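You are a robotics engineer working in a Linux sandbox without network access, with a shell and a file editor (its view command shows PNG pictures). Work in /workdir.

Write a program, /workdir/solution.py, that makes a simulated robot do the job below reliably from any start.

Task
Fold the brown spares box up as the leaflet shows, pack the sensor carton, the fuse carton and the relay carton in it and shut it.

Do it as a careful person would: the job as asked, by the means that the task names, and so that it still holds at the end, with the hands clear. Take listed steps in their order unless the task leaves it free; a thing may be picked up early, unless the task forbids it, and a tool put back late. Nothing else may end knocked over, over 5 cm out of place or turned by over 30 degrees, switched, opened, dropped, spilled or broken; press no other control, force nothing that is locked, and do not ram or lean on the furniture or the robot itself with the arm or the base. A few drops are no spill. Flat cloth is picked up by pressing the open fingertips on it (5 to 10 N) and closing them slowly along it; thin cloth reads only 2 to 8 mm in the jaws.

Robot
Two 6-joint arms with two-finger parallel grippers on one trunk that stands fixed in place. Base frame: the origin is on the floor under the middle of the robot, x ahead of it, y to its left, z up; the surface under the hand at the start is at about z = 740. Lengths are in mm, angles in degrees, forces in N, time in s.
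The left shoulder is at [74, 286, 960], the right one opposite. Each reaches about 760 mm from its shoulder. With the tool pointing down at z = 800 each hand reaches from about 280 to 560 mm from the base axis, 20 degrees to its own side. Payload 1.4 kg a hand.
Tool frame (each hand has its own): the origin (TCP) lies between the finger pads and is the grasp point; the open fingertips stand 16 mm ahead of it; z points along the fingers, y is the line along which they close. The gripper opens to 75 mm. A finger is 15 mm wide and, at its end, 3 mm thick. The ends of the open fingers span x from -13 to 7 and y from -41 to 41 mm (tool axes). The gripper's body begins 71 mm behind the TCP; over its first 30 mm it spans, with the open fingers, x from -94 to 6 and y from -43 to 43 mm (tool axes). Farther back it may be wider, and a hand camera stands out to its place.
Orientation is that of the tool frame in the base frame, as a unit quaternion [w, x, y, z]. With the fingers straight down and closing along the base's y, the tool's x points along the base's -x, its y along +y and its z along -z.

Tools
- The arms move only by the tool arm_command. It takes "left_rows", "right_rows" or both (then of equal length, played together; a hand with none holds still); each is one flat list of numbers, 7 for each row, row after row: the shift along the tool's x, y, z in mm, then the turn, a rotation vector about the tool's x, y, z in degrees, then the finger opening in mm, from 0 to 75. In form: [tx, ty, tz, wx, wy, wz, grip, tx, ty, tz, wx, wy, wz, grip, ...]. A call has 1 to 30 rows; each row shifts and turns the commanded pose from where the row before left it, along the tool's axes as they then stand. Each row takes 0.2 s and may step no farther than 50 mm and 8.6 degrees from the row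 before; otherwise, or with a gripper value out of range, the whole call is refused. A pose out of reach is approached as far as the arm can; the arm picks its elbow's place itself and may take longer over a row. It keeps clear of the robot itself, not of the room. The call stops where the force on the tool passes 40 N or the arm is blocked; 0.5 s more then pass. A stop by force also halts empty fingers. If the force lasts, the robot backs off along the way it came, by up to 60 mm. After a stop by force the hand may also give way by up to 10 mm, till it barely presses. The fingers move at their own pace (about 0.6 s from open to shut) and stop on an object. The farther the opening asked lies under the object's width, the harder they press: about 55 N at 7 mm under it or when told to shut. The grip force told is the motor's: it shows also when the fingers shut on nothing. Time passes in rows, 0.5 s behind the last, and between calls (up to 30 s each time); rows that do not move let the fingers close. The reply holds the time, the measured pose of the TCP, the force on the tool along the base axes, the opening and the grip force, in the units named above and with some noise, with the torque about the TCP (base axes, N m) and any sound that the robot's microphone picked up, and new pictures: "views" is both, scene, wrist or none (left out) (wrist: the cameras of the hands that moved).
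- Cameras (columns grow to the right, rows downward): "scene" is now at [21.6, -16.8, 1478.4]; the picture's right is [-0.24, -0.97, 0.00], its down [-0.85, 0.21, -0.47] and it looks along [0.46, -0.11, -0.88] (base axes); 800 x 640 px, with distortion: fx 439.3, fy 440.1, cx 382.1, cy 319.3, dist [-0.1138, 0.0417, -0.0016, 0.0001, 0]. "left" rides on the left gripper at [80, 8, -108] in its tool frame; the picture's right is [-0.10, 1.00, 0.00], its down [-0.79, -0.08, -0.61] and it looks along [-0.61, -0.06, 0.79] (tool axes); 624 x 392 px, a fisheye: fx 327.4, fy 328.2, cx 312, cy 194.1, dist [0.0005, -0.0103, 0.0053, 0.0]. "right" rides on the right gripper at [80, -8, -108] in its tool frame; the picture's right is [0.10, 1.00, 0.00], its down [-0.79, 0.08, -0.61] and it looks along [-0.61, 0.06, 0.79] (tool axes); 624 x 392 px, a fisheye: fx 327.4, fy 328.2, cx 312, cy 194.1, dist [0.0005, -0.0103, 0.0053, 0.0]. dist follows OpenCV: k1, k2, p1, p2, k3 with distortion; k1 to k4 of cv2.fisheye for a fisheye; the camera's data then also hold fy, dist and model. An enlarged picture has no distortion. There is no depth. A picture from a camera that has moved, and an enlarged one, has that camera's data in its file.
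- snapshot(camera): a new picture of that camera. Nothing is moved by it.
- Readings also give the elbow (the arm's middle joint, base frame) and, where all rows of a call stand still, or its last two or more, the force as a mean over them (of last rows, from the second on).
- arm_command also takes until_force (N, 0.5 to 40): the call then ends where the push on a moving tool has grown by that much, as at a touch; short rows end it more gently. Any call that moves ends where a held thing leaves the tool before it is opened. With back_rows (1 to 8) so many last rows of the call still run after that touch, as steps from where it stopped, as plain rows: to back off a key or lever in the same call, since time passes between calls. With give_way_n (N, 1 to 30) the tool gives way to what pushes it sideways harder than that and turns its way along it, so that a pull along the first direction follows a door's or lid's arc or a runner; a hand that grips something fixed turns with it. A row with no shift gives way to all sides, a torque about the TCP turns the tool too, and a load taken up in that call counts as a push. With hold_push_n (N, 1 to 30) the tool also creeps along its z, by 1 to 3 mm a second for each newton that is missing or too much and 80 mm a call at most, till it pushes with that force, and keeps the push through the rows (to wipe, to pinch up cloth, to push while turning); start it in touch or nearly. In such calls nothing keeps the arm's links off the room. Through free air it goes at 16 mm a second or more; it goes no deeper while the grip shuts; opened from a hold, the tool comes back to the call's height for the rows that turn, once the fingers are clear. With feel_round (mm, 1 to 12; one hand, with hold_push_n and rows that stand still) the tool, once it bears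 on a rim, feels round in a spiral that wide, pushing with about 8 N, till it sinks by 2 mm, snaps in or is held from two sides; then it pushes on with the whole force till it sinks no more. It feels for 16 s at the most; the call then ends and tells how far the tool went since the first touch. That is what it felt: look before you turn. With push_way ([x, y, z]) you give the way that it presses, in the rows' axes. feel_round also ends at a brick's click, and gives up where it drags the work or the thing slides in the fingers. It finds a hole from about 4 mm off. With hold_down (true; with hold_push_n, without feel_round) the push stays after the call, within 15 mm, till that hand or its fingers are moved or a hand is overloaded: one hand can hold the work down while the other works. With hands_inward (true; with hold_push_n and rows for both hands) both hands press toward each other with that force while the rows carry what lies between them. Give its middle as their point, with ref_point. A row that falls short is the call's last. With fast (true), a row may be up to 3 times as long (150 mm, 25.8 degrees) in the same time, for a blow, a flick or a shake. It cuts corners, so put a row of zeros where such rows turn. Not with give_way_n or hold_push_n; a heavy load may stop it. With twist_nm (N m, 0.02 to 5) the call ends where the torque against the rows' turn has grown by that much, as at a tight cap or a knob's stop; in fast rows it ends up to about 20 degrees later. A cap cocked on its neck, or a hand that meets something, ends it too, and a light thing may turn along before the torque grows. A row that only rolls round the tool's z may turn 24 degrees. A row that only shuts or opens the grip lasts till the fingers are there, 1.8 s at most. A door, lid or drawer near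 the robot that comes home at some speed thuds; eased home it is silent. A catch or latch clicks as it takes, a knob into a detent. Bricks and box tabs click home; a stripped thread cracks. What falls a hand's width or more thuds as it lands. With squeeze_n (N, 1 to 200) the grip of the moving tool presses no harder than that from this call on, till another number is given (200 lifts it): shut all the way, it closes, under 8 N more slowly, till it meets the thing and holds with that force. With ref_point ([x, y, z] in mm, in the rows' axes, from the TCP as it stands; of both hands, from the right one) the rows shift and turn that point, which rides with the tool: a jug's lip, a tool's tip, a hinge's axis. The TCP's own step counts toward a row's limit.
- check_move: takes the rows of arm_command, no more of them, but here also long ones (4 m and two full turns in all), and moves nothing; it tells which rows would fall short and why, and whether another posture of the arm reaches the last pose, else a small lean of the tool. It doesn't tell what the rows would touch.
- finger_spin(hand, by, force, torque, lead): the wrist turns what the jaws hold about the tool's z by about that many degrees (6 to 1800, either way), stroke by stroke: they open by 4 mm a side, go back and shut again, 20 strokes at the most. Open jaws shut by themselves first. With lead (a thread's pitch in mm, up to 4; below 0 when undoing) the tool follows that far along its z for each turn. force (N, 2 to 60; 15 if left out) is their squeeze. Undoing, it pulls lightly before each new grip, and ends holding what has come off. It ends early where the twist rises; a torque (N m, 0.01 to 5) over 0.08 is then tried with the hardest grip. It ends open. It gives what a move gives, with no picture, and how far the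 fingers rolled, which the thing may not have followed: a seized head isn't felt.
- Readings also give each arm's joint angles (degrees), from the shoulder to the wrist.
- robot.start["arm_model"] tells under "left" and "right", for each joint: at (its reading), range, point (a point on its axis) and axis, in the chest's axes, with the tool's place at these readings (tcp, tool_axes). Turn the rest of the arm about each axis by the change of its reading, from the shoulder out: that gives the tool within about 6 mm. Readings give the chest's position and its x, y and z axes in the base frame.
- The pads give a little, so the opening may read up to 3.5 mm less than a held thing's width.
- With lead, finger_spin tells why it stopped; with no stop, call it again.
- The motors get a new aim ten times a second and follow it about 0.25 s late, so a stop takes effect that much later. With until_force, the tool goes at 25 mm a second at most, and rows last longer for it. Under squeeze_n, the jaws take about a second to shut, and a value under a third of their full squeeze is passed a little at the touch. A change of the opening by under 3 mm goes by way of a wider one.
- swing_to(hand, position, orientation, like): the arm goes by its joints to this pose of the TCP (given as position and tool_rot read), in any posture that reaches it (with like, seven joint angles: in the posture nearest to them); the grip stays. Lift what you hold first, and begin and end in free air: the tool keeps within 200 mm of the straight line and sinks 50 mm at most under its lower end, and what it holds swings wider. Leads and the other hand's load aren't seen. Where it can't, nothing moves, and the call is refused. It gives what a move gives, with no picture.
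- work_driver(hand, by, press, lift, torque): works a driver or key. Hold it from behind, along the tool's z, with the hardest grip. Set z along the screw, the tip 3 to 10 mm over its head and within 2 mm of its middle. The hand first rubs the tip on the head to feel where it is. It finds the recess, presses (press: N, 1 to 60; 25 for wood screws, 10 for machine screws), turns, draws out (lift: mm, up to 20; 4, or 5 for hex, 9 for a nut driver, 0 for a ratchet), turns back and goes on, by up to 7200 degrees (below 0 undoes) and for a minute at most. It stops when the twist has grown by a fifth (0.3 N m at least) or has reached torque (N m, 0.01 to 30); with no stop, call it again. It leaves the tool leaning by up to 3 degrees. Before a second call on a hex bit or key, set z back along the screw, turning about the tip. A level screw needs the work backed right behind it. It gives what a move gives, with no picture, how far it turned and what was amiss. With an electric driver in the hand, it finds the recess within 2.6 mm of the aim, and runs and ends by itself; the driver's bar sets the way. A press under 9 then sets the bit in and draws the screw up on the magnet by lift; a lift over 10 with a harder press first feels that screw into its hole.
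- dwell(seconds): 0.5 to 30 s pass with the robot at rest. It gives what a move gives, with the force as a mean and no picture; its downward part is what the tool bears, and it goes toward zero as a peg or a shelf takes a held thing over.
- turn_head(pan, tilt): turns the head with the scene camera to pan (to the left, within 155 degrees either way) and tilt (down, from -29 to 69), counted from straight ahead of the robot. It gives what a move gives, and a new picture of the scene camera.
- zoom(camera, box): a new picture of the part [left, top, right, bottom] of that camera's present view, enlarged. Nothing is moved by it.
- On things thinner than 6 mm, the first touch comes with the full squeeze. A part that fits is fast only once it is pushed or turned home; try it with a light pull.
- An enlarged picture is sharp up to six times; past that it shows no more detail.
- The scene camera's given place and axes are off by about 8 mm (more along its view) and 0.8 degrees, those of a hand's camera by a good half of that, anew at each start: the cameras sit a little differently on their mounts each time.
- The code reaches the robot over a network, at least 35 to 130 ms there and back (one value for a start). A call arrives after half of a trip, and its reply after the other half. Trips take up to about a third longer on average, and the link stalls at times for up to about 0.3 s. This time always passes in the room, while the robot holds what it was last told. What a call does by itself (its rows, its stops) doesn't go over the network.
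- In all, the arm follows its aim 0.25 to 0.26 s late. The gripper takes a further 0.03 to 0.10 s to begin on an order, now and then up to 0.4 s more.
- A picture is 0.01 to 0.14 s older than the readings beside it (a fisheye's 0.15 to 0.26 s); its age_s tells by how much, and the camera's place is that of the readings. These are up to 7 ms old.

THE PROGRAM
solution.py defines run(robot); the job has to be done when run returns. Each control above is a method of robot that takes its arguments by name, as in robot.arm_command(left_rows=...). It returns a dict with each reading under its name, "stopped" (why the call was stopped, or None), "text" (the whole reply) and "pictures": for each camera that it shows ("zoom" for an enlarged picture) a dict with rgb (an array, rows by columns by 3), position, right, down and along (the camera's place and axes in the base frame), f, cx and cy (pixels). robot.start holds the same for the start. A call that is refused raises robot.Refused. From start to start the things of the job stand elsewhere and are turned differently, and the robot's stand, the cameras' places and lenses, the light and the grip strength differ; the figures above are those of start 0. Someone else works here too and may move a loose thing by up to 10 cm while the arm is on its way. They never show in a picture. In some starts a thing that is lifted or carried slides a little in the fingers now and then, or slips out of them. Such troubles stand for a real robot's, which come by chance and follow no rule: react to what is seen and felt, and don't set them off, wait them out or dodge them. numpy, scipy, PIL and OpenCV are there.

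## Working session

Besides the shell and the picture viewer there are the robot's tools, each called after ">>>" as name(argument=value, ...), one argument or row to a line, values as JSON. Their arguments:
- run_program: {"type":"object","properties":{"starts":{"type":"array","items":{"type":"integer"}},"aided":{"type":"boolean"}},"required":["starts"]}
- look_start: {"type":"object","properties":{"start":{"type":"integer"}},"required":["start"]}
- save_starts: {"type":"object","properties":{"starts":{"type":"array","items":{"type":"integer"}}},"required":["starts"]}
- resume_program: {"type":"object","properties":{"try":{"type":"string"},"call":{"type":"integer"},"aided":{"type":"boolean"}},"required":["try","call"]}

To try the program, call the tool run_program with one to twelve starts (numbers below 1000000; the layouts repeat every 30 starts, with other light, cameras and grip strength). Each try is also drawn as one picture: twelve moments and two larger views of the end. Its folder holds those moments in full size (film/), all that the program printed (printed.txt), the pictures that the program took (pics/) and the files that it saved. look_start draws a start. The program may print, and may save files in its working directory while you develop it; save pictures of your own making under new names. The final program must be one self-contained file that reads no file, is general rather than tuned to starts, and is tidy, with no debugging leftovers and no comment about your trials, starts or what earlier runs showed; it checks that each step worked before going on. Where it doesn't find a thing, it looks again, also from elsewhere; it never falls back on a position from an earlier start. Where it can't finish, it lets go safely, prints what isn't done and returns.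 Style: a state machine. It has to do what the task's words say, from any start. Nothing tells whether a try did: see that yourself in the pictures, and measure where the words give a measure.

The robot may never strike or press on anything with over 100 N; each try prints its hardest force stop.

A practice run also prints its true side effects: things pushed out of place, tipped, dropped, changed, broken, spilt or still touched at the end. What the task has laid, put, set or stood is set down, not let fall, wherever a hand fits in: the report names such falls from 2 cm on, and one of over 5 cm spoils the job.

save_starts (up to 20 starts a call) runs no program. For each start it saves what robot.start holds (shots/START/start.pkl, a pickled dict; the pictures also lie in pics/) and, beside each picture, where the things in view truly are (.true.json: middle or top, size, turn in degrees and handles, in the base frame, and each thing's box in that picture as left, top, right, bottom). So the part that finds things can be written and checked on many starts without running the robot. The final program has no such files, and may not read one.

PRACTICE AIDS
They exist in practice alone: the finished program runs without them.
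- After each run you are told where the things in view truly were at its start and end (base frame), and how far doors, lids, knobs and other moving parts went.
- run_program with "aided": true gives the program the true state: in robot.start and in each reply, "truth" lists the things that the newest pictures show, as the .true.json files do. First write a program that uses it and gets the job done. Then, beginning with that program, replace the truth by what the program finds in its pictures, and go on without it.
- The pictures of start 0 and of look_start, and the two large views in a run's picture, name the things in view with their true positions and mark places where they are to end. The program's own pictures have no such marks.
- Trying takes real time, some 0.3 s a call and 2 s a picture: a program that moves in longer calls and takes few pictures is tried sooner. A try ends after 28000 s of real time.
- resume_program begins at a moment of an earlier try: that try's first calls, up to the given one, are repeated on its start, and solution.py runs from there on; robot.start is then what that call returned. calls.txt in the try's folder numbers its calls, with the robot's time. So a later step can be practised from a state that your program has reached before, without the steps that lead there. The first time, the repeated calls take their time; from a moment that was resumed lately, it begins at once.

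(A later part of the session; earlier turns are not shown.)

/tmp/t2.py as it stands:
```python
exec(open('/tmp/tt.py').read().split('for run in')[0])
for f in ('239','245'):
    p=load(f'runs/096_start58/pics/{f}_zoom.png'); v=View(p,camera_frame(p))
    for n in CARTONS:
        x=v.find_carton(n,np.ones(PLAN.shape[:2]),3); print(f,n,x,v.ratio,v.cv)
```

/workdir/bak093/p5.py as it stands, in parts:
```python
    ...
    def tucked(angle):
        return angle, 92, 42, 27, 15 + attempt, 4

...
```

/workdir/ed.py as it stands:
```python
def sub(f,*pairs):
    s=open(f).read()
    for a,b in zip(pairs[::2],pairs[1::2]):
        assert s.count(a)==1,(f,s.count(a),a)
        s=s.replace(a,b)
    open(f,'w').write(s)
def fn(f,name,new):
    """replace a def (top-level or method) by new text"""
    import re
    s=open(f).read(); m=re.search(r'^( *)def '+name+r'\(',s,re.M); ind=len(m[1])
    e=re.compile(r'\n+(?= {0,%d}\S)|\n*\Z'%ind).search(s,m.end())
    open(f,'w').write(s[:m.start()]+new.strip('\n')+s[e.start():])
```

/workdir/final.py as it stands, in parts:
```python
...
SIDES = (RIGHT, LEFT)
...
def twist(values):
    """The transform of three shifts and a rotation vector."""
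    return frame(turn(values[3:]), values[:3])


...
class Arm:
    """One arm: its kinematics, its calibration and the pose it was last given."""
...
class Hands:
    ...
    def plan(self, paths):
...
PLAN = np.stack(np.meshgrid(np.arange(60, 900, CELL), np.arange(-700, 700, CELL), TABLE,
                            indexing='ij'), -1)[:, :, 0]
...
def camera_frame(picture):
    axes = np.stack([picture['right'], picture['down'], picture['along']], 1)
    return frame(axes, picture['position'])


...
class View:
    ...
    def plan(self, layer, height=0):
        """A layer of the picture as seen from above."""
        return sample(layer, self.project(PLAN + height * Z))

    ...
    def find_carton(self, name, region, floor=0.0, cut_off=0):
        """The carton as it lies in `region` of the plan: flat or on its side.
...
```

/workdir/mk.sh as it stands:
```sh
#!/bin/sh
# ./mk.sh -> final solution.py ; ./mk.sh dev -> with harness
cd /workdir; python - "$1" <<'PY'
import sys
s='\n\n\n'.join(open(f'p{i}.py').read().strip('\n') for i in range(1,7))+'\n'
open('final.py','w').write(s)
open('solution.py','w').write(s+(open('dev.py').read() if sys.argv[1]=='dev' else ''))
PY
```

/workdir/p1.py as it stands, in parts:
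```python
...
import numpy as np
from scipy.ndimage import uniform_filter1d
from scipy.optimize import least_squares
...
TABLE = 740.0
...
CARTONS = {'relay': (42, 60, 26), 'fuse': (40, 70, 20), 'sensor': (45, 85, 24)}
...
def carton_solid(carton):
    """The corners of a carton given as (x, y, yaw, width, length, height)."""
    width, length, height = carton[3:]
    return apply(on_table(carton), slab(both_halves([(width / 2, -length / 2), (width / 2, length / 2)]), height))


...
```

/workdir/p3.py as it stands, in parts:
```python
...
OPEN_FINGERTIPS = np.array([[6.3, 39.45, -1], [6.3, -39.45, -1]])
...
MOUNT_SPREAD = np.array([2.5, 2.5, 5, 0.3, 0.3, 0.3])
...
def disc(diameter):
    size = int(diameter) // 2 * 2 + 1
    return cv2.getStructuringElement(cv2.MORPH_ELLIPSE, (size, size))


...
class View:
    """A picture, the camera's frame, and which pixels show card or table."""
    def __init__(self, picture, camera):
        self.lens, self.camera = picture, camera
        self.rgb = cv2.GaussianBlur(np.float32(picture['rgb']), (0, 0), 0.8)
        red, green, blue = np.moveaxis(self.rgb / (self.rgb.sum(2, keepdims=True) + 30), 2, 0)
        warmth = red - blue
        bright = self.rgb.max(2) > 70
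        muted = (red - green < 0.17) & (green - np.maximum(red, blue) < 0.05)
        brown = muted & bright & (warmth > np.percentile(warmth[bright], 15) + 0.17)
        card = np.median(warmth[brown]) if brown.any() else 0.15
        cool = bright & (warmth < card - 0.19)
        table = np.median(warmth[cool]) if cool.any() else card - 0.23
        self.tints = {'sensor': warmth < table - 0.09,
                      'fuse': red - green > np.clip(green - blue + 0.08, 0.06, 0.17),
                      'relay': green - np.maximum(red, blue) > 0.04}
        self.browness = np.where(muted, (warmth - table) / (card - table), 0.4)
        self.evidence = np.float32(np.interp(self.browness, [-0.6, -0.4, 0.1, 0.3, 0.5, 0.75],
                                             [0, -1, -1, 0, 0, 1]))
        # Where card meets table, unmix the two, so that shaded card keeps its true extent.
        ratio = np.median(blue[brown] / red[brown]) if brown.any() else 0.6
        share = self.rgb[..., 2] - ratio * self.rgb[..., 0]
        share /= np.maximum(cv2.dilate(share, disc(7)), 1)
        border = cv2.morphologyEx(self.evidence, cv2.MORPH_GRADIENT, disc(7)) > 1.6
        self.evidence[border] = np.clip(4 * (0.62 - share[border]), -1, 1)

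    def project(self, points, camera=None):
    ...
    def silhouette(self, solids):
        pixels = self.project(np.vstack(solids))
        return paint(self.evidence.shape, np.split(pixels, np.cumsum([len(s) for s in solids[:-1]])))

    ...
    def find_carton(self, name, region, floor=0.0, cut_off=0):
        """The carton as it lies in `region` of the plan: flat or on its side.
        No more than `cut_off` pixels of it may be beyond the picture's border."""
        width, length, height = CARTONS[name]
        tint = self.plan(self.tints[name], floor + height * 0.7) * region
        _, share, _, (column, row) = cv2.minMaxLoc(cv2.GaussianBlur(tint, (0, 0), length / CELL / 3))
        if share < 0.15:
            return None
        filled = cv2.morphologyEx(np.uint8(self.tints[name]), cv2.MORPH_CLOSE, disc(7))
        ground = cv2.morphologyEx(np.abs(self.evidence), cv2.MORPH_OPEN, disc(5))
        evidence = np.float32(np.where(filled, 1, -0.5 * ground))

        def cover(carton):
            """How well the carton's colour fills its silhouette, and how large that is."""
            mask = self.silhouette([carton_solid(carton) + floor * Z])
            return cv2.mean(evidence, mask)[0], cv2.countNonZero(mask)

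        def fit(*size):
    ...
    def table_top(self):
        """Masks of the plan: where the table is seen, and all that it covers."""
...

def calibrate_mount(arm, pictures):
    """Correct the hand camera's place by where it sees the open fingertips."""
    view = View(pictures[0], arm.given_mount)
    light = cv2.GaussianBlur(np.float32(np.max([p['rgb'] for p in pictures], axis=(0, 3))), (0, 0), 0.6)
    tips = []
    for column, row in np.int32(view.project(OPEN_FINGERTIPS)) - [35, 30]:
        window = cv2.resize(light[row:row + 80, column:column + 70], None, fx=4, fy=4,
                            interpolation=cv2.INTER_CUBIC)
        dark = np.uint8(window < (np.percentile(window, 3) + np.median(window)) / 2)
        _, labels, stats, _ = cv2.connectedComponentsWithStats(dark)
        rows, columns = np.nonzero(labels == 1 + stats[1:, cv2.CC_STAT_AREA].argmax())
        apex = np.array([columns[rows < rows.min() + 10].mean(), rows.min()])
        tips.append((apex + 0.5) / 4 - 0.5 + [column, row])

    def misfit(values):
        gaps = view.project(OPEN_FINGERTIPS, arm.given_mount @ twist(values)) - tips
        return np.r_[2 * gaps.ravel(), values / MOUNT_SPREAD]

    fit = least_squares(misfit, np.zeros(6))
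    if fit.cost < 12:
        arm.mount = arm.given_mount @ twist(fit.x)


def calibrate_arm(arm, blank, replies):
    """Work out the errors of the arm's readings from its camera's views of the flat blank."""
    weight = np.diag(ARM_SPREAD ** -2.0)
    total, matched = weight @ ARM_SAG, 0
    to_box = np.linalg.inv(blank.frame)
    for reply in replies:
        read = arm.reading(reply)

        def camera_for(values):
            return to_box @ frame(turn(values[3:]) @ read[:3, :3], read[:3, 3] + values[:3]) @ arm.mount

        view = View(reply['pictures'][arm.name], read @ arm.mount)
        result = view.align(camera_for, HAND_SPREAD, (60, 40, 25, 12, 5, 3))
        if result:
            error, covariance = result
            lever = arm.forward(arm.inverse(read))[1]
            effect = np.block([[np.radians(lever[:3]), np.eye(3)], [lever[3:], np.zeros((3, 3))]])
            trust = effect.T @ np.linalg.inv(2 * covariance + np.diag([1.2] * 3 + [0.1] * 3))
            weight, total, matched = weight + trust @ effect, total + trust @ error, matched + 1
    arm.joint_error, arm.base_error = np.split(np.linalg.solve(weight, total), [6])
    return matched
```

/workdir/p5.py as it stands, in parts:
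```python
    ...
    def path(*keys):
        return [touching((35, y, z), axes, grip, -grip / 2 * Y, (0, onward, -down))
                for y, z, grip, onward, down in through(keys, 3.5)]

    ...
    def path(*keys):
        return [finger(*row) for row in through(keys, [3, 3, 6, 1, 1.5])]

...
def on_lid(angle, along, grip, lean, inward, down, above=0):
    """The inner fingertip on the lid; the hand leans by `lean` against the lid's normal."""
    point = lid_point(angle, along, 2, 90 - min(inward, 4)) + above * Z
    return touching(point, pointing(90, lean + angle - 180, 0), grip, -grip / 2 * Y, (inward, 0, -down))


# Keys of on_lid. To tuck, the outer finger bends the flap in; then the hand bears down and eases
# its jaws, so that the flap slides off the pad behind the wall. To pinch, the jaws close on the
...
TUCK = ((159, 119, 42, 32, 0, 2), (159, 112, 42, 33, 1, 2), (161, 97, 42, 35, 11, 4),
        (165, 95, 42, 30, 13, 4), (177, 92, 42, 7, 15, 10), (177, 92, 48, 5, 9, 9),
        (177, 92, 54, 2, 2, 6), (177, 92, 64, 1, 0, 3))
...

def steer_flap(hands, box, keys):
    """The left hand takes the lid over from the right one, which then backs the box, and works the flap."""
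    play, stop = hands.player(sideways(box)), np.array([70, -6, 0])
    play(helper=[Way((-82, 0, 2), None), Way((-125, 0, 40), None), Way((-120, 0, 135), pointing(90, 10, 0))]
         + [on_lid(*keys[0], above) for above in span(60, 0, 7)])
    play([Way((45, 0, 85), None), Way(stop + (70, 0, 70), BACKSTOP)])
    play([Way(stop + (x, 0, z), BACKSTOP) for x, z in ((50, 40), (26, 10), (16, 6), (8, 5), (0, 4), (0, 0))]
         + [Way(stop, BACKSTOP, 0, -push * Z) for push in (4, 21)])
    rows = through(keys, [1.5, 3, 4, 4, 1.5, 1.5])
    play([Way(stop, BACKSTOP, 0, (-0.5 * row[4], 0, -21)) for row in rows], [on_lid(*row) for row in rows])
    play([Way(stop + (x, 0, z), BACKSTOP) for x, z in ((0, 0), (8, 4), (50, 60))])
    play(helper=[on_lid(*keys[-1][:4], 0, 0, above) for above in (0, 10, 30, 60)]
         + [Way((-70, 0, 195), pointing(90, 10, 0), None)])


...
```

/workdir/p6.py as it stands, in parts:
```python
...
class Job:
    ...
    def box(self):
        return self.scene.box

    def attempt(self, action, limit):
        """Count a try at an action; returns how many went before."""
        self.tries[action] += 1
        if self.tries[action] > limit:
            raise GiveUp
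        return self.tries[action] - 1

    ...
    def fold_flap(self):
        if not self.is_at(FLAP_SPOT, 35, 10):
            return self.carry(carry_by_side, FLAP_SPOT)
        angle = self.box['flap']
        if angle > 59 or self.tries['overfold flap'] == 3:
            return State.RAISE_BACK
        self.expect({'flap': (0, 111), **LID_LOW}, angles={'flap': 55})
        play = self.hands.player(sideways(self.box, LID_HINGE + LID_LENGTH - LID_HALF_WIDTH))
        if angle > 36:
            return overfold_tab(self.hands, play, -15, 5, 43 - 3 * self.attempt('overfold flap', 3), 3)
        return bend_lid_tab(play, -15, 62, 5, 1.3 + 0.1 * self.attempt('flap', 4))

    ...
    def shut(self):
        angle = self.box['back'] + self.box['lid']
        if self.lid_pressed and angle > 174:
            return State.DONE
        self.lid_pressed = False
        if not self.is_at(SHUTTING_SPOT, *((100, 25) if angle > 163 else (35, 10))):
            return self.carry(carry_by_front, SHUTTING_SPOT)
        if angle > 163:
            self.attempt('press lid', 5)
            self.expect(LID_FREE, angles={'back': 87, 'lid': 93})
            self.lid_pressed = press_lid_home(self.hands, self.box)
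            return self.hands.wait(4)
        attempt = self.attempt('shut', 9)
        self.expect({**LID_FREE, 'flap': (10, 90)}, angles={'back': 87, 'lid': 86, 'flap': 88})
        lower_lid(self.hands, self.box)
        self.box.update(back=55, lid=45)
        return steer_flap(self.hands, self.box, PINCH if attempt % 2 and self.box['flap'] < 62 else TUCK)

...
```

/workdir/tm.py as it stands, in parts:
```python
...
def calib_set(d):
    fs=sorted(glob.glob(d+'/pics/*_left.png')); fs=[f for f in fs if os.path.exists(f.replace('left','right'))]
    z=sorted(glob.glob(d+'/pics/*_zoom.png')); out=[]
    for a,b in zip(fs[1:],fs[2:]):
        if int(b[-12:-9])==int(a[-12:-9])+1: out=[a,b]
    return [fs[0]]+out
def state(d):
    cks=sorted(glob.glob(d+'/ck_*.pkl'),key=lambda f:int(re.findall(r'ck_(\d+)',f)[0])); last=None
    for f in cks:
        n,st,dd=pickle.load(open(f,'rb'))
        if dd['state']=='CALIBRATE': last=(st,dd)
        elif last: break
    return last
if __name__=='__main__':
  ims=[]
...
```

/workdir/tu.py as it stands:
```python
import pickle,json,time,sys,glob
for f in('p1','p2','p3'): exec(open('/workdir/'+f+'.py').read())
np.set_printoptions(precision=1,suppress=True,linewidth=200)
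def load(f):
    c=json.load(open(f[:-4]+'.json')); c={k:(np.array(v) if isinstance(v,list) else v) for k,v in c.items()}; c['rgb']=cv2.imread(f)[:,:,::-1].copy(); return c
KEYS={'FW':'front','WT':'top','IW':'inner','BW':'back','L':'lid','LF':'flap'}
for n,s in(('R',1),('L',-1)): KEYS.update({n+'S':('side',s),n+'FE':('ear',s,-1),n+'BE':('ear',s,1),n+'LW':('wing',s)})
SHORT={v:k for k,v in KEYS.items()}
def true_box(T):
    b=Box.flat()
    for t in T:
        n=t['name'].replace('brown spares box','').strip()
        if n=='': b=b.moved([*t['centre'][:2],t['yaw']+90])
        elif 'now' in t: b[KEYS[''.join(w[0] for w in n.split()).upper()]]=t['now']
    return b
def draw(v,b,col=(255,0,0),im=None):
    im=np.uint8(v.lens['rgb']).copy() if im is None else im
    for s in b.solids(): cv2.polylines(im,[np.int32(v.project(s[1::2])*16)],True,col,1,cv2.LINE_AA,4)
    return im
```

View /workdir/pics/a.png

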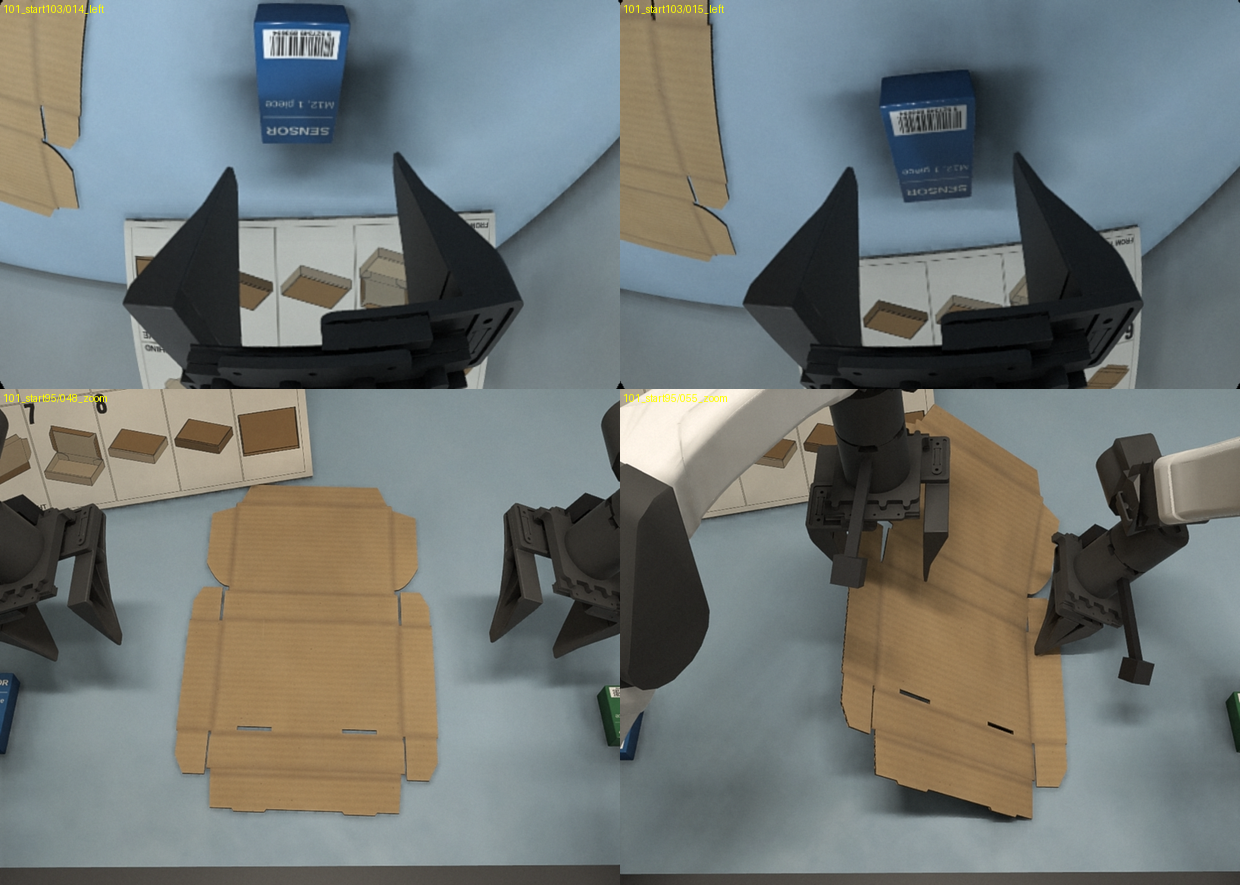

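```bash
cd /workdir && ls runs/101_start95/pics/*.png | sed 's/.*\///' | tr '\n' ' '; sed -i "s/int(b\[-12:-9\])==int(a\[-12:-9\])+1/int(b[-12:-9])-int(a[-12:-9])<=2 and not os.path.exists(a[:-12]+'%03d_scene.png'%(int(a[-12:-9])+1))/" tm.py; cat > /tmp/t3.py <<'E'
import os; os.chdir('/workdir')
exec(open('tm.py').read().split("if __name__")[0])
src=open('p3.py').read(); a=src.index('def calibrate_mount'); b=src.index('def calibrate_arm')
exec(src[a:b].replace("    if fit.cost < 12","    arm.fit=fit\n    if fit.cost < 12"))
rows=[]
for d in sorted(glob.glob('runs/101_*')+glob.glob('runs/096_*')+glob.glob('runs/093_*')):
    s=state(d)
    if not s: continue
    st,dd=s; fs=calib_set(d)
    for side in SIDES:
        arm=Arm(side,st); ps=[load(f.replace('left',arm.name)) for f in fs]; calibrate_mount(arm,ps)
        rows.append((round(arm.fit.cost,1),d[5:],arm.name,len(ps),arm.fit.x[:3],arm.fit.fun[:4]/2))
for r in sorted(rows,key=lambda r:-r[0])[:8]: print(*r)
print(np.std([r[4] for r in rows],0),np.mean([r[4] for r in rows],0))
E
python /tmp/t3.py
```

```text
000_left.png 000_right.png 000_scene.png 002_scene.png 003_left.png 003_right.png 004_scene.png 005_left.png 005_right.png 006_scene.png 007_left.png 008_left.png 018_scene.png 019_left.png 019_right.png 020_scene.png 021_left.png 021_right.png 022_scene.png 023_right.png 024_right.png 033_scene.png 034_left.png 034_right.png 035_scene.png 036_left.png 036_right.png 037_scene.png 043_zoom.png 044_left.png 044_right.png 046_left.png 046_right.png 048_zoom.png 055_zoom.png 059_zoom.png 064_zoom.png 068_zoom.png 078_zoom.png 089_zoom.png 101_zoom.png 111_zoom.png 29.1 096_start53 left 3 [-2.3 -0.4 21. ] [-0.1  1.2 -0.1 -1.2]
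23.4 096_start55 right 3 [ 7.3 -1.7 22.9] [ 0.  -0.8  0.1  0.8]
7.6 101_start108 left 3 [  6.   -4.8 -10.5] [ 0.2  0.  -0.  -0.1]
5.2 093_start68 right 3 [ 0.2  5.2 -2.9] [ 0.1 -0.5 -0.1  0.5]
4.9 093_start60 left 3 [-6.8 -0.7  3.8] [-0.1  0.2 -0.1 -0.2]
4.4 101_start99 left 3 [-0.8 -2.5 10.9] [-0.1 -0.3  0.1  0.3]
4.3 093_start72 left 3 [ -0.2   1.9 -13.9] [ 0.1 -0.  -0.1  0.1]
4.1 093_start79 left 3 [-2.4  5.   8. ] [-0.1  0.1  0.  -0. ]
[2.6 2.4 6.6] [-0.  -0.1 -0.1]
```

```bash
cd /workdir && python tm.py runs/101_start95
```

```text
right mount [ 2.9 -1.9 10.4]
   [-9.3 -9.3 11.6 -2.1  0.   2.3] [0.3 0.1 0.4 0.1 0.1 0. ] 126
   [ -6.2 -13.4   6.8  -1.9  -0.9   2.1] [0.6 0.1 0.4 0.1 0.  0.1] 132
left mount [ 0.9  1.2 12.2]
   [ 3.1  3.8  0.8 -1.2 -0.2 -1.8] [0.4 0.1 0.4 0.1 0.1 0. ] 119
   [ 3.6  1.8  0.9 -1.6 -1.2 -1.7] [0.5 0.1 0.4 0.1 0.  0. ] 144
```

View /workdir/pics/a.png

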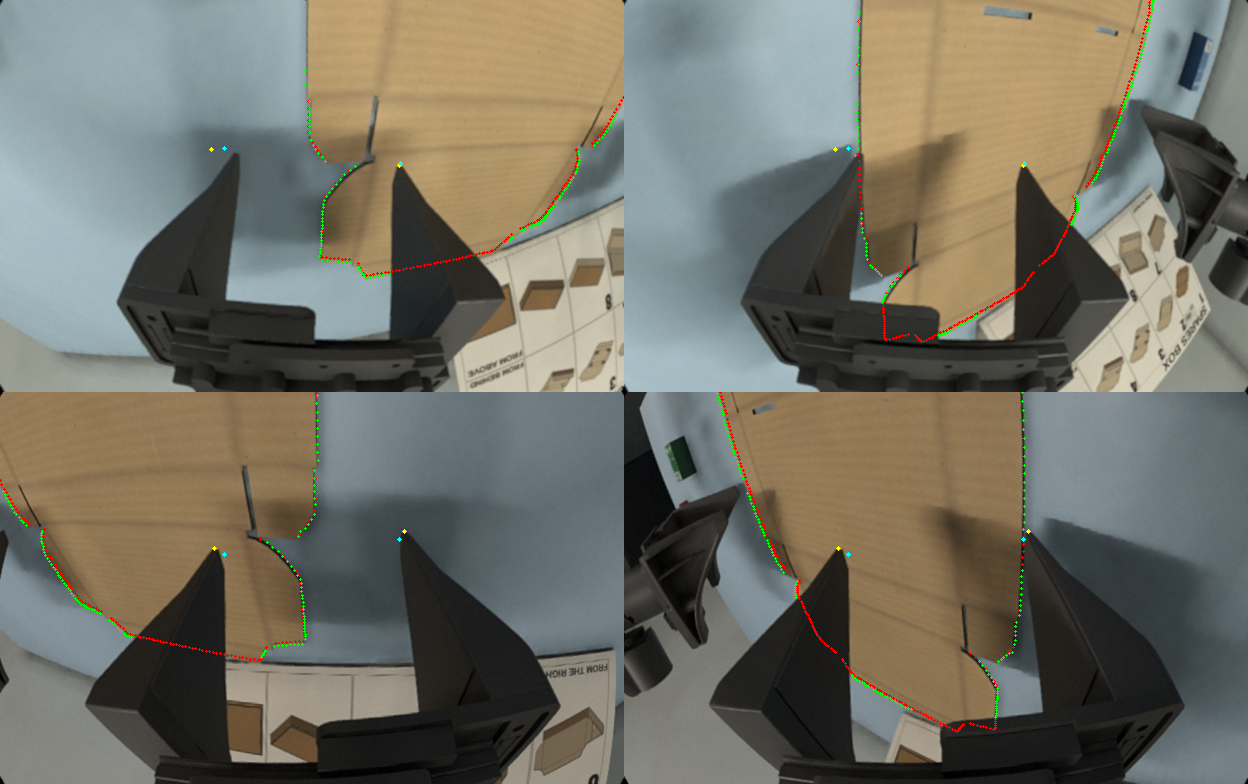

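```bash
cd /workdir && cat > /tmp/e.py <<'E'
from ed import *
fn('p3.py','calibrate_mount','''def fingertip_in(light):
    """The apex of the dark finger in a small grey picture. Of the outlines at
    several grey levels the sharpest is the finger's, as a shadow's is soft."""
    fine = cv2.resize(light, None, fx=4, fy=4, interpolation=cv2.INTER_CUBIC)
    slope, found = np.hypot(*np.gradient(fine)), []
    for level in np.linspace(np.percentile(fine, 3), np.median(fine), 21)[2:-4]:
        _, labels, stats, _ = cv2.connectedComponentsWithStats(np.uint8(fine < level))
        finger = np.uint8(labels == 1 + stats[1:, cv2.CC_STAT_AREA].argmax())
        rows, columns = np.nonzero(finger > cv2.erode(finger, disc(3), borderValue=0))
        top = rows.min()
        sharpness = np.percentile(slope[rows, columns][rows < top + 60], 25)
        found.append((sharpness, columns[rows < top + 10].mean(), top))
    return (np.array(max(found)[1:]) + 0.5) / 4 - 0.5


def calibrate_mount(arm, pictures):
    """Correct the hand camera's place by where it sees the open fingertips."""
    view = View(pictures[0], arm.given_mount)
    lights = [cv2.GaussianBlur(np.float32(picture['rgb']).max(2), (0, 0), 0.6) for picture in pictures]
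    tips = [np.median([fingertip_in(light[row:row + 80, column:column + 70]) for light in lights], 0) + (column, row)
            for column, row in np.int32(view.project(OPEN_FINGERTIPS)) - [35, 30]]

    def misfit(values):
        gaps = view.project(OPEN_FINGERTIPS, arm.given_mount @ twist(values)) - tips
        return np.r_[2 * gaps.ravel(), values / MOUNT_SPREAD]

    fit = least_squares(misfit, np.zeros(6))
    if fit.cost < 12:
        arm.mount = arm.given_mount @ twist(fit.x)
''')
E
PYTHONPATH=. python /tmp/e.py; cat > /tmp/t3.py <<'E'
import os; os.chdir('/workdir')
exec(open('tm.py').read().split("if __name__")[0])
def old(light):
    window = cv2.resize(light, None, fx=4, fy=4, interpolation=cv2.INTER_CUBIC)
    dark = np.uint8(window < (np.percentile(window, 3) + np.median(window)) / 2)
    _, labels, stats, _ = cv2.connectedComponentsWithStats(dark)
    rows, columns = np.nonzero(labels == 1 + stats[1:, cv2.CC_STAT_AREA].argmax())
    return (np.array([columns[rows < rows.min() + 10].mean(), rows.min()])+0.5)/4-0.5
R=[]
for d in sorted(glob.glob('runs/101_*')+glob.glob('runs/096_*')+glob.glob('runs/093_*')):
    s=state(d)
    if not s: continue
    st,dd=s; fs=calib_set(d)
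    for side in SIDES:
        arm=Arm(side,st); ps=[load(f.replace('left',arm.name)) for f in fs]
        view=View(ps[0],arm.given_mount); L=[cv2.GaussianBlur(np.float32(p['rgb']).max(2),(0,0),0.6) for p in ps]
        for c,r in np.int32(view.project(OPEN_FINGERTIPS))-[35,30]:
            W=[l[r:r+80,c:c+70] for l in L]; t=np.array([fingertip_in(w) for w in W]); m=np.median(t,0); mx=np.max(W,0); o=old(mx); x=fingertip_in(mx)
            im=cv2.cvtColor(np.uint8(np.clip(cv2.resize(mx,None,fx=2,fy=2)*1.4,0,255)),cv2.COLOR_GRAY2BGR)
            for q,col in((o,(0,0,255)),(m,(0,255,0)),(x,(255,0,0))): cv2.circle(im,tuple(np.int32(q*2+1)),1,col,-1)
            R.append((np.abs(m-o).max(),d[5:],arm.name,m-o,x-o,np.abs(t-m).max(1),im))
R.sort(key=lambda r:-max(r[0],np.abs(r[4]).max()))
for r in R[:9]: print(*r[1:6])
g=R[9:]; np.set_printoptions(precision=2)
print(np.mean([r[3] for r in g],0),np.std([r[3] for r in g],0),np.mean([r[4] for r in g],0),np.std([r[4] for r in g],0),'single>2:',np.sum([r[5][:3]>2 for r in R if len(r[5])==3],0),len(R))
cv2.imwrite('pics/a.png',np.hstack([r[6] for r in R[:9]]))
E
python /tmp/t3.py
```

```text
096_start53 left [-31.2   9.5] [-31.4   9.5] [ 0.2  0.5 30.2]
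096_start52 right [-1.6  0.2] [  2.3 -29.5] [0.  0.3 2.1]
096_start57 left [  1.  -27.2] [-0.1  0. ] [ 3.6 27.2 16. ]
096_start55 right [26.5  7.8] [26.5  8. ] [0.8 0.6 1.2]
101_start95 right [24.2  3.5] [24.1  4. ] [0.5 0.  0.3]
093_start68 right [-3.1 11.2] [-2.3 11. ] [0.4 0.  0.9]
093_start72 right [-0.1 -0.5] [ 5.4 -8. ] [0.5 0.1 0.5]
093_start66 right [-4.3 -7.5] [0.1 0. ] [21.3  7.2 24.2]
096_start34 right [ 0.1 -7.5] [0.  0.2] [35.7  7.8  3.4]
[-0.04 -0.15] [0.22 0.22] [-0.01 -0.16] [0.1  0.19] single>2: [ 4  3 54] 136
```

View /workdir/pics/a.png

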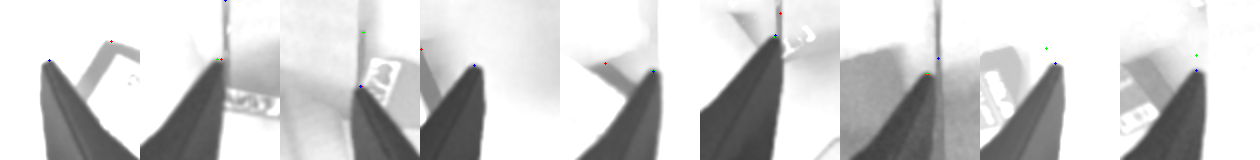

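```bash
cd /workdir && cp bak101/p3.py p3.py && cat > /tmp/e.py <<'E'
from ed import *
fn('p3.py','calibrate_mount','''def fingertip_in(light):
    """The apex of the finger in a small grey picture; shadows and things behind it are less dark."""
    fine = cv2.resize(light, None, fx=4, fy=4, interpolation=cv2.INTER_CUBIC)
    black, ground = np.percentile(fine, [10, 50])
    level = (fine - black) / max(1, ground - black)
    _, labels, stats, _ = cv2.connectedComponentsWithStats(
        cv2.morphologyEx(np.uint8(level < 0.25), cv2.MORPH_OPEN, disc(13)))
    finger = np.uint8(labels == 1 + stats[1:, cv2.CC_STAT_AREA].argmax())
    rows, columns = np.nonzero(cv2.dilate(finger, disc(11)) & (level < 0.47))
    return (np.array([columns[rows < rows.min() + 10].mean(), rows.min()]) + 0.5) / 4 - 0.5


def calibrate_mount(arm, pictures):
    """Correct the hand camera's place by where it sees the open fingertips."""
    view = View(pictures[0], arm.given_mount)
    light = cv2.GaussianBlur(np.float32(np.max([p['rgb'] for p in pictures], axis=(0, 3))), (0, 0), 0.6)
    tips = [fingertip_in(light[row:row + 80, column:column + 70]) + (column, row)
            for column, row in np.int32(view.project(OPEN_FINGERTIPS)) - [35, 30]]

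    def misfit(values):
        gaps = view.project(OPEN_FINGERTIPS, arm.given_mount @ twist(values)) - tips
        return np.r_[2 * gaps.ravel(), values / MOUNT_SPREAD]

    fit = least_squares(misfit, np.zeros(6))
    if fit.cost < 12:
        arm.mount = arm.given_mount @ twist(fit.x)
''')
E
PYTHONPATH=. python /tmp/e.py; sed -i 's/R.sort(key=.*/R.sort(key=lambda r:-np.abs(r[4]).max())/; s/(m,(0,255,0)),(x,(255,0,0))/(x,(0,200,0))/' /tmp/t3.py; python /tmp/t3.py
```

```text
096_start53 left [-31.2   9.5] [-31.2   9.2] [0.  0.5 0.8]
096_start55 right [26.2  8. ] [26.6  8. ] [25.7  1.   0.5]
101_start95 right [24.2  3.2] [24.1  3. ] [0.2 0.1 0.3]
093_start68 right [-3.  11.5] [-2.6 11. ] [0.2 0.  0.4]
096_start52 right [-1.5  0.8] [-1.3  0.8] [0.8 0.4 0.8]
096_start57 left [ 0.  -1.8] [-0.1 -0.5] [12.2  2.   0. ]
101_start108 left [-0.2 -0.8] [ 0.4 -0.2] [0.  0.2 2.2]
093_start47 left [-0.  0.] [-0.  -0.2] [0.  0.1 2.1]
093_start60 left [-0.3  0. ] [ 0.  -0.2] [0.3 0.2 0.8]
[-0.04  0.08] [0.18 0.19] [-0.    0.01] [0.02 0.11] single>2: [5 0 6] 136
```

View /workdir/pics/a.png

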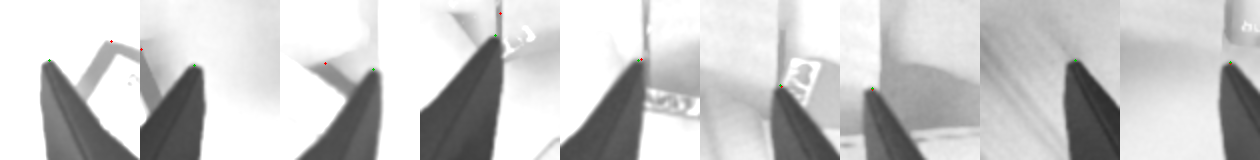

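```bash
cd /workdir && cat > /tmp/t4.py <<'E'
import re,glob
o=[]
for f in sorted(glob.glob('runs/101_*/log.txt')+glob.glob('runs/096_*/log.txt')+glob.glob('runs/093_*/log.txt')):
    L=open(f).read().split('\n')
    for i,l in enumerate(L):
        if "('side', 1) 0" in l:
            m=re.findall(r' [rl]\[ *(-?\d+) +(-?\d+) +(-?\d+)\]',L[i+1]); o.append(f"{f.split('start')[1][:-8]}:{m[0][2]},{int(m[1][2])-3}"); break
print(*o)
E
python /tmp/t4.py; cat > /tmp/t5.py <<'E'
exec(open('/tmp/tt.py').read().split('for run in')[0])
ims=[]
for f in ('runs/101_start103/pics/014_left.png','runs/101_start103/pics/015_left.png'):
    p=load(f); v=View(p,camera_frame(p)); x=v.find_carton('sensor',np.linalg.norm(PLAN[...,:2]-[415,300],axis=-1)<170,cut_off=60); print(x,v.ratio,v.cv)
    r,g,b=np.moveaxis(v.rgb/(v.rgb.sum(2,keepdims=True)+30),2,0); w=r-b
    print([(v.rgb[y,305].round(),round(float(w[y,305]),2)) for y in (40,80,95,140,155,175,215)])
    ims.append(np.hstack([np.uint8(v.tints['sensor'])*255,np.uint8(127+127*v.evidence)])[:260])
cv2.imwrite('pics/a.png',np.vstack(ims))
E
python /tmp/t5.py | sed 's/array//g; s/, dtype=float32//g'
```

```text
44:0,-4 47:1,-6 60:-1,-4 66:0,-3 68:0,-5 72:0,-3 73:-1,0 76:-1,-4 78:1,-3 79:0,-3 81:-1,-7 34:0,-5 35:-1,-3 37:0,-4 45:1,-6 50:1,-3 52:-2,-2 53:1,-3 55:-1,-1 56:0,-4 57:0,-6 58:0,-5 59:0,-3 100:0,-4 101:0,-4 104:0,-4 107:0,-5 108:1,-3 114:0,-5 92:0,-3 93:-1,-1 95:12,-4 96:0,-5 99:0,-4
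[398.  298.5 183.   45.   85.   24. ] 0.6982273731442152 0.613654009866041
[(([82., 86., 88.]), -0.02), (([ 44.,  81., 124.]), -0.29), (([ 41.,  72., 108.]), -0.27), (([ 39.,  67., 100.]), -0.26), (([70., 84., 95.]), -0.09), (([ 87., 106., 118.]), -0.09), (([108., 130., 146.]), -0.09)]
None 0.6498330453198897 0.32919212290949734
[(([ 91., 110., 126.]), -0.1), (([18., 33., 52.]), -0.26), (([19., 37., 61.]), -0.29), (([30., 50., 72.]), -0.23), (([31., 50., 73.]), -0.23), (([40., 58., 80.]), -0.19), (([118., 142., 158.]), -0.09)]
```

View /workdir/pics/a.png

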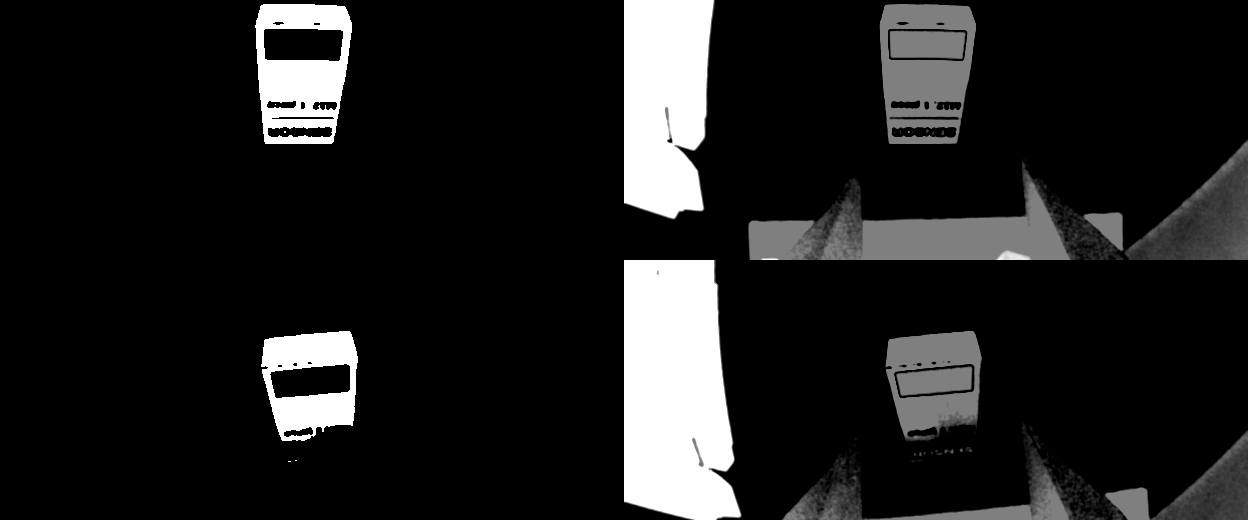

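```bash
cd /workdir && grep -n "^from\|^import" p1.py && cat > /tmp/e.py <<'E'
from ed import *
sub('p3.py',"filled = cv2.morphologyEx(np.uint8(self.tints[name]), cv2.MORPH_CLOSE, disc(7))","filled = binary_fill_holes(cv2.morphologyEx(np.uint8(self.tints[name]), cv2.MORPH_CLOSE, disc(7)))",
"warmth < table - 0.09","warmth < table - 0.075")
sub('p1.py',"from scipy.ndimage import uniform_filter1d","from scipy.ndimage import binary_fill_holes, uniform_filter1d")
E
PYTHONPATH=. python /tmp/e.py; python /tmp/t5.py | grep -v float32; cat > /tmp/t6.py <<'E'
exec(open('/tmp/tt.py').read().split('for run in')[0])
R=[]
for d in sorted(glob.glob('runs/101_*')+glob.glob('runs/096_*')+glob.glob('runs/093_*'))[int(sys.argv[1])::2]:
    d+='/'
    p=load(d+'pics/002_scene.png'); v=View(p,camera_frame(p)); top=v.table_top()[1]
    for f in sorted(glob.glob(d+'pics/*.png')):
        b=os.path.basename(f)[:-4]
        if b.startswith('000') or 'zoom' in b: continue
        if 'scene' not in b and os.path.exists(d+'pics/'+b[:3]+'_left.png') and os.path.exists(d+'pics/'+b[:3]+'_right.png'): continue
        p=load(f); v=View(p,camera_frame(p))
        for n in CARTONS:
            reg=top
            if 'scene' not in b:
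                c=v.camera; aim=c[:3,3]+c[:3,2]*(TABLE-c[2,3])/c[2,2]
                reg=top&(np.linalg.norm(PLAN[...,:2]-aim[:2],axis=-1)<90)
            v.cv=None; x=v.find_carton(n,reg,cut_off=0 if 'scene' in b else 60)
            if v.cv is not None:
                spill=0 if x is None else v.tints[n].sum()/v.silhouette([carton_solid(x)]).sum()
                R.append(('scene' in b,d[5:-1],b,n,x is not None,round(v.cv,2),round(float(v.ratio),2),round(float(spill),2)))
pickle.dump(R,open(f'/tmp/R{sys.argv[1]}.pkl','wb'))
E
(python /tmp/t6.py 0 & python /tmp/t6.py 1; wait); cat > /tmp/t7.py <<'E'
import pickle,numpy as np
R=pickle.load(open('/tmp/R0.pkl','rb'))+pickle.load(open('/tmp/R1.pkl','rb'))
for sc in (True,False):
    r=[x for x in R if x[0]==sc]; f=[x for x in r if x[4]]
    print(len(r),len(f),'cover',np.percentile([x[5] for x in f],[0,2,10,50]),'ratio',np.percentile([x[6] for x in f],[50,90,98,100]))
    print(' notfound',[x[1:4]+x[5:6] for x in r if not x[4]][:10])
    print(' ratio',[x[1:4]+x[6:7] for x in sorted(f,key=lambda x:-x[6])[:4]])
    print(' spill',[x[1:4]+x[7:] for x in sorted(f,key=lambda x:-x[7]) if x[3]=='sensor'][:4])
E
python /tmp/t7.py; python /tmp/t2.py | head -3
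```

```text
9:import re
10:from collections import Counter, namedtuple
11:from enum import Enum
13:import cv2
14:import numpy as np
15:from scipy.ndimage import uniform_filter1d
16:from scipy.optimize import least_squares
[388. 298. 183.  45.  85.  24.] 0.7486257827063716 0.8664375051768408
[409.5 295.  180.8  45.   85.   24. ] 0.649880267408306 0.5375419922904007
861 821 cover [0.4  0.48 0.56 0.73] ratio [0.87 1.03 1.07 1.13]
 notfound [('093_start60', '039_scene', 'relay', 0.23), ('093_start60', '041_scene', 'relay', 0.22), ('093_start60', '052_scene', 'relay', 0.25), ('093_start60', '054_scene', 'relay', 0.25), ('093_start66', '002_scene', 'sensor', 0.24), ('093_start66', '004_scene', 'sensor', 0.24), ('093_start66', '019_scene', 'sensor', 0.19), ('093_start66', '021_scene', 'sensor', 0.19), ('093_start66', '038_scene', 'sensor', 0.21), ('093_start66', '040_scene', 'sensor', 0.21)]
 ratio [('096_start37', '222_scene', 'relay', 1.13), ('093_start61', '024_scene', 'relay', 1.11), ('096_start58', '002_scene', 'relay', 1.1), ('101_start107', '229_scene', 'relay', 1.09)]
 spill [('093_start76', '002_scene', 'sensor', 4.58), ('093_start76', '014_scene', 'sensor', 4.58), ('093_start76', '025_scene', 'sensor', 4.56), ('096_start56', '219_scene', 'sensor', 4.48)]
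417 414 cover [0.42 0.54 0.73 0.93] ratio [0.7  0.8  0.91 1.03]
 notfound [('093_start60', '003_right', 'relay', 0.2), ('093_start79', '005_right', 'fuse', -0.05), ('096_start45', '003_right', 'relay', 0.25)]
 ratio [('096_start55', '004_right', 'relay', 1.03), ('096_start37', '003_right', 'relay', 1.01), ('096_start55', '003_right', 'relay', 1.01), ('101_start107', '222_right', 'relay', 0.99)]
 spill [('093_start76', '235_left', 'sensor', 0.96), ('093_start76', '234_left', 'sensor', 0.87), ('096_start57', '227_left', 'sensor', 0.85), ('096_start57', '228_left', 'sensor', 0.85)]
239 relay [390.5 -45.   -4.5  26.   60.   42. ] 1.4357787591159226 0.4332550793676941
239 fuse [390.5  10.5  -1.5  40.   70.   20. ] 0.644782825761358 0.9646039007946062
239 sensor [391.  70. 180.  45.  85.  24.] 0.7333550834345263 0.8105581014903013
```

```bash
cd /workdir && cat > /tmp/t8.py <<'E'
exec(open('/tmp/tt.py').read().split('for run in')[0])
R=pickle.load(open('/tmp/R0.pkl','rb'))+pickle.load(open('/tmp/R1.pkl','rb'))
seen=set(); ims=[]
for x in sorted([x for x in R if x[0]],key=lambda x:x[5]):
    if (x[1],x[3]) in seen or len(ims)>=18: continue
    seen.add((x[1],x[3])); d='runs/'+x[1]+'/pics/'
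    p=load(d+'002_scene.png'); top=View(p,camera_frame(p)).table_top()[1]
    p=load(d+x[2]+'.png'); v=View(p,camera_frame(p)); t=v.plan(v.tints[x[3]],17)*top
    c,r=cv2.minMaxLoc(cv2.GaussianBlur(t,(0,0),5))[3]; u=tuple(v.project(PLAN[r,c]+17*Z))
    a=cv2.resize(cv2.getRectSubPix(p['rgb'],(70,70),u),(140,140)); m=cv2.resize(cv2.getRectSubPix(np.uint8(v.tints[x[3]])*255,(70,70),u),(140,140))
    im=np.vstack([a,np.dstack([m]*3)]); cv2.putText(im,f'{x[1][9:]} {x[2][:3]} {x[5]}',(2,155),0,0.4,(255,255,0)); ims.append(im)
cv2.imwrite('pics/a.png',np.vstack([np.hstack(ims[:9]),np.hstack(ims[9:])])[:,:,::-1])
E
python /tmp/t8.py
```

```text
(no output)
```

View /workdir/pics/a.png

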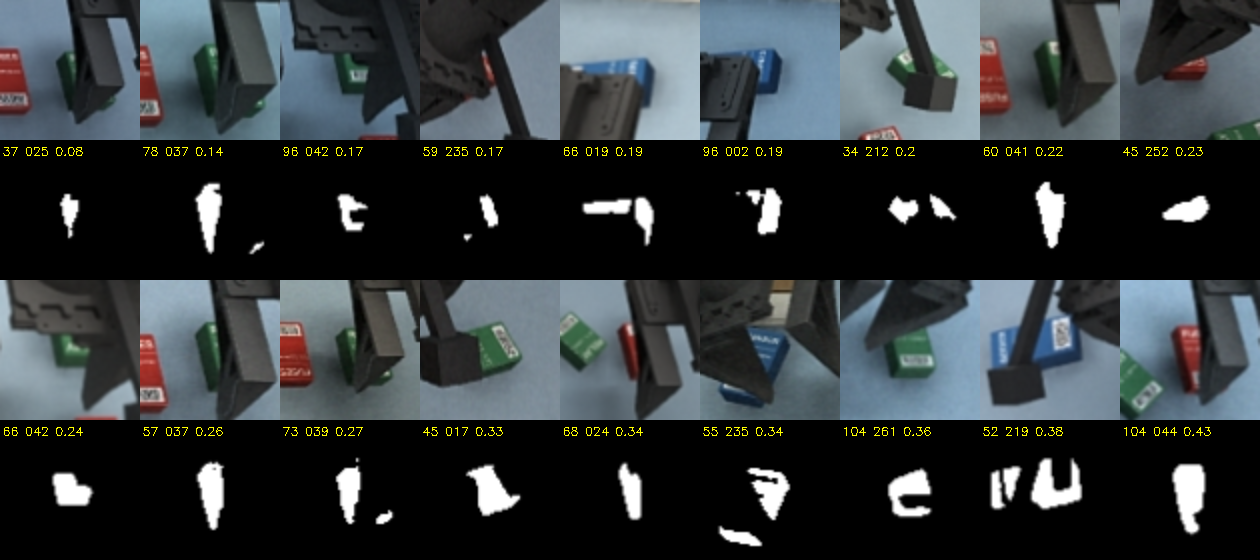

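```bash
cd /workdir && cat > /tmp/e.py <<'E'
from ed import *
s=open('p5.py').read(); a=s.index('# Keys of on_lid.'); b=s.index('def steer_flap')
s=s[:a]+'''def tucking(flap):
    """Keys of on_lid: the outer finger bends the flap in, taking it the lower the less it is folded.
    Then the hand bears down and eases its jaws, so that the flap slides off the pad behind the wall."""
    more = np.interp(flap, [58, 62], [2, 0])
    return ((159, 112 + 3.5 * more, 42, 24 + 4 * more, 0, 2), (159, 106 + 3 * more, 42, 24 + 4 * more, 1, 2),
            (160, 92 + 2 * more, 42, 27 + 4 * more, 15 - more, 4), (165, 92 + more, 42, 27 + more, 15 - more, 4),
            (177, 92, 42, 7, 15, 10), (177, 92, 48, 5, 9, 9), (177, 92, 54, 2, 2, 6), (177, 92, 64, 1, 0, 3))


# Keys of on_lid: the jaws close on the lid and the edge of a flap that has sprung back too far to be tucked.
PINCHING = ((157, 102, 75, 32, 0, 2), (157, 85, 67, 31, 3, 2), (157, 85, 52, 47, 3, 2), (157, 85, 42, 60, 3, 2),
            *[(157, 85, 38, 64, 3, 2)] * 5, (157, 88, 55, 46, 1, 2), (157, 90, 75, 32, 0, 2), (158, 92, 75, 14, 0, 2))


'''+s[b:]; open('p5.py','w').write(s)
sub('p6.py',"""        attempt = self.attempt('shut', 9)
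""","""        attempt, flap = self.attempt('shut', 9), self.box['flap']
""","PINCH if attempt % 2 and self.box['flap'] < 62 else TUCK","PINCHING if attempt % 2 and flap < 60 else tucking(flap)","43 - 3 * self.attempt","44 - 3 * self.attempt")
E
PYTHONPATH=. python /tmp/e.py; ./mk.sh dev; for f in runs/101_*/log.txt runs/096_*/log.txt; do awk -v f=$f '/^==/{s=$2 $3 $4} /!stopped|!.*out of reach/{match($0,/!.*/); t=substr($0,RSTART,75); gsub(/stopped in row /,"",t); print substr(f,6,12), s, t}' $f; done | cut -c1-125
```

```text
101_start107 RAISE_SIDES('side',1) !9 (right hand): the force on the tool passed its limit at 4
101_start92/ RAISE_SIDES('side',-1) !9 (left hand): the force on the tool passed its limit at 40
101_start95/ CREASE_SIDEScreasefrom !11 (right hand): the force on the tool passed its limit at 
101_start95/ RAISE_SIDES('side',1) !15 (right hand): the force on the tool passed its limit at 
101_start96/ ROLL_FRONTroll0 !14 (right hand): the held thing left the tool; the commande
096_start35/ SHUTshut1 !19 (left hand): the held thing left the tool; the commanded
096_start35/ SHUTshut1 !left hand out of reach, approached as far as the arm can: row 9 (row 9: jo
096_start35/ SHUTshut1 !left hand out of reach, approached as far as the arm can: row 4 (row 4: jo
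096_start35/ SHUTshut2 !15 (right hand): the force on the tool passed its limit at 
096_start35/ SHUTshut5 !19 (left hand): the held thing left the tool; the commanded
096_start50/ ROLL_FRONTroll0 !14 (right hand): the held thing left the tool; the commande
096_start53/ CREASE_SIDEScreasefrom !11 (right hand): the force on the tool passed its limit at 
096_start53/ ROLL_FRONTroll0 !14 (right hand): the held thing left the tool; the commande
096_start53/ ROLL_FRONTroll0 !2 (right hand): the held thing left the tool; the commanded
096_start56/ RAISE_SIDES('side',1) !9 (right hand): the force on the tool passed its limit at 4
096_start56/ RAISE_SIDES('side',-1) !10 (left hand): the force on the tool passed its limit at 4
096_start56/ ROLL_FRONTroll0 !14 (right hand): the held thing left the tool; the commande
096_start58/ PACK('pack','relay') !18 (right hand): the held thing left the tool; the commande
096_start59/ RAISE_SIDES('side',1) !9 (right hand): the force on the tool passed its limit at 4
096_start59/ ROLL_FRONTroll0 !14 (right hand): the force on the tool passed its limit at 
096_start59/ ROLL_FRONTroll0 !2 (right hand): the held thing left the tool; the commanded
```

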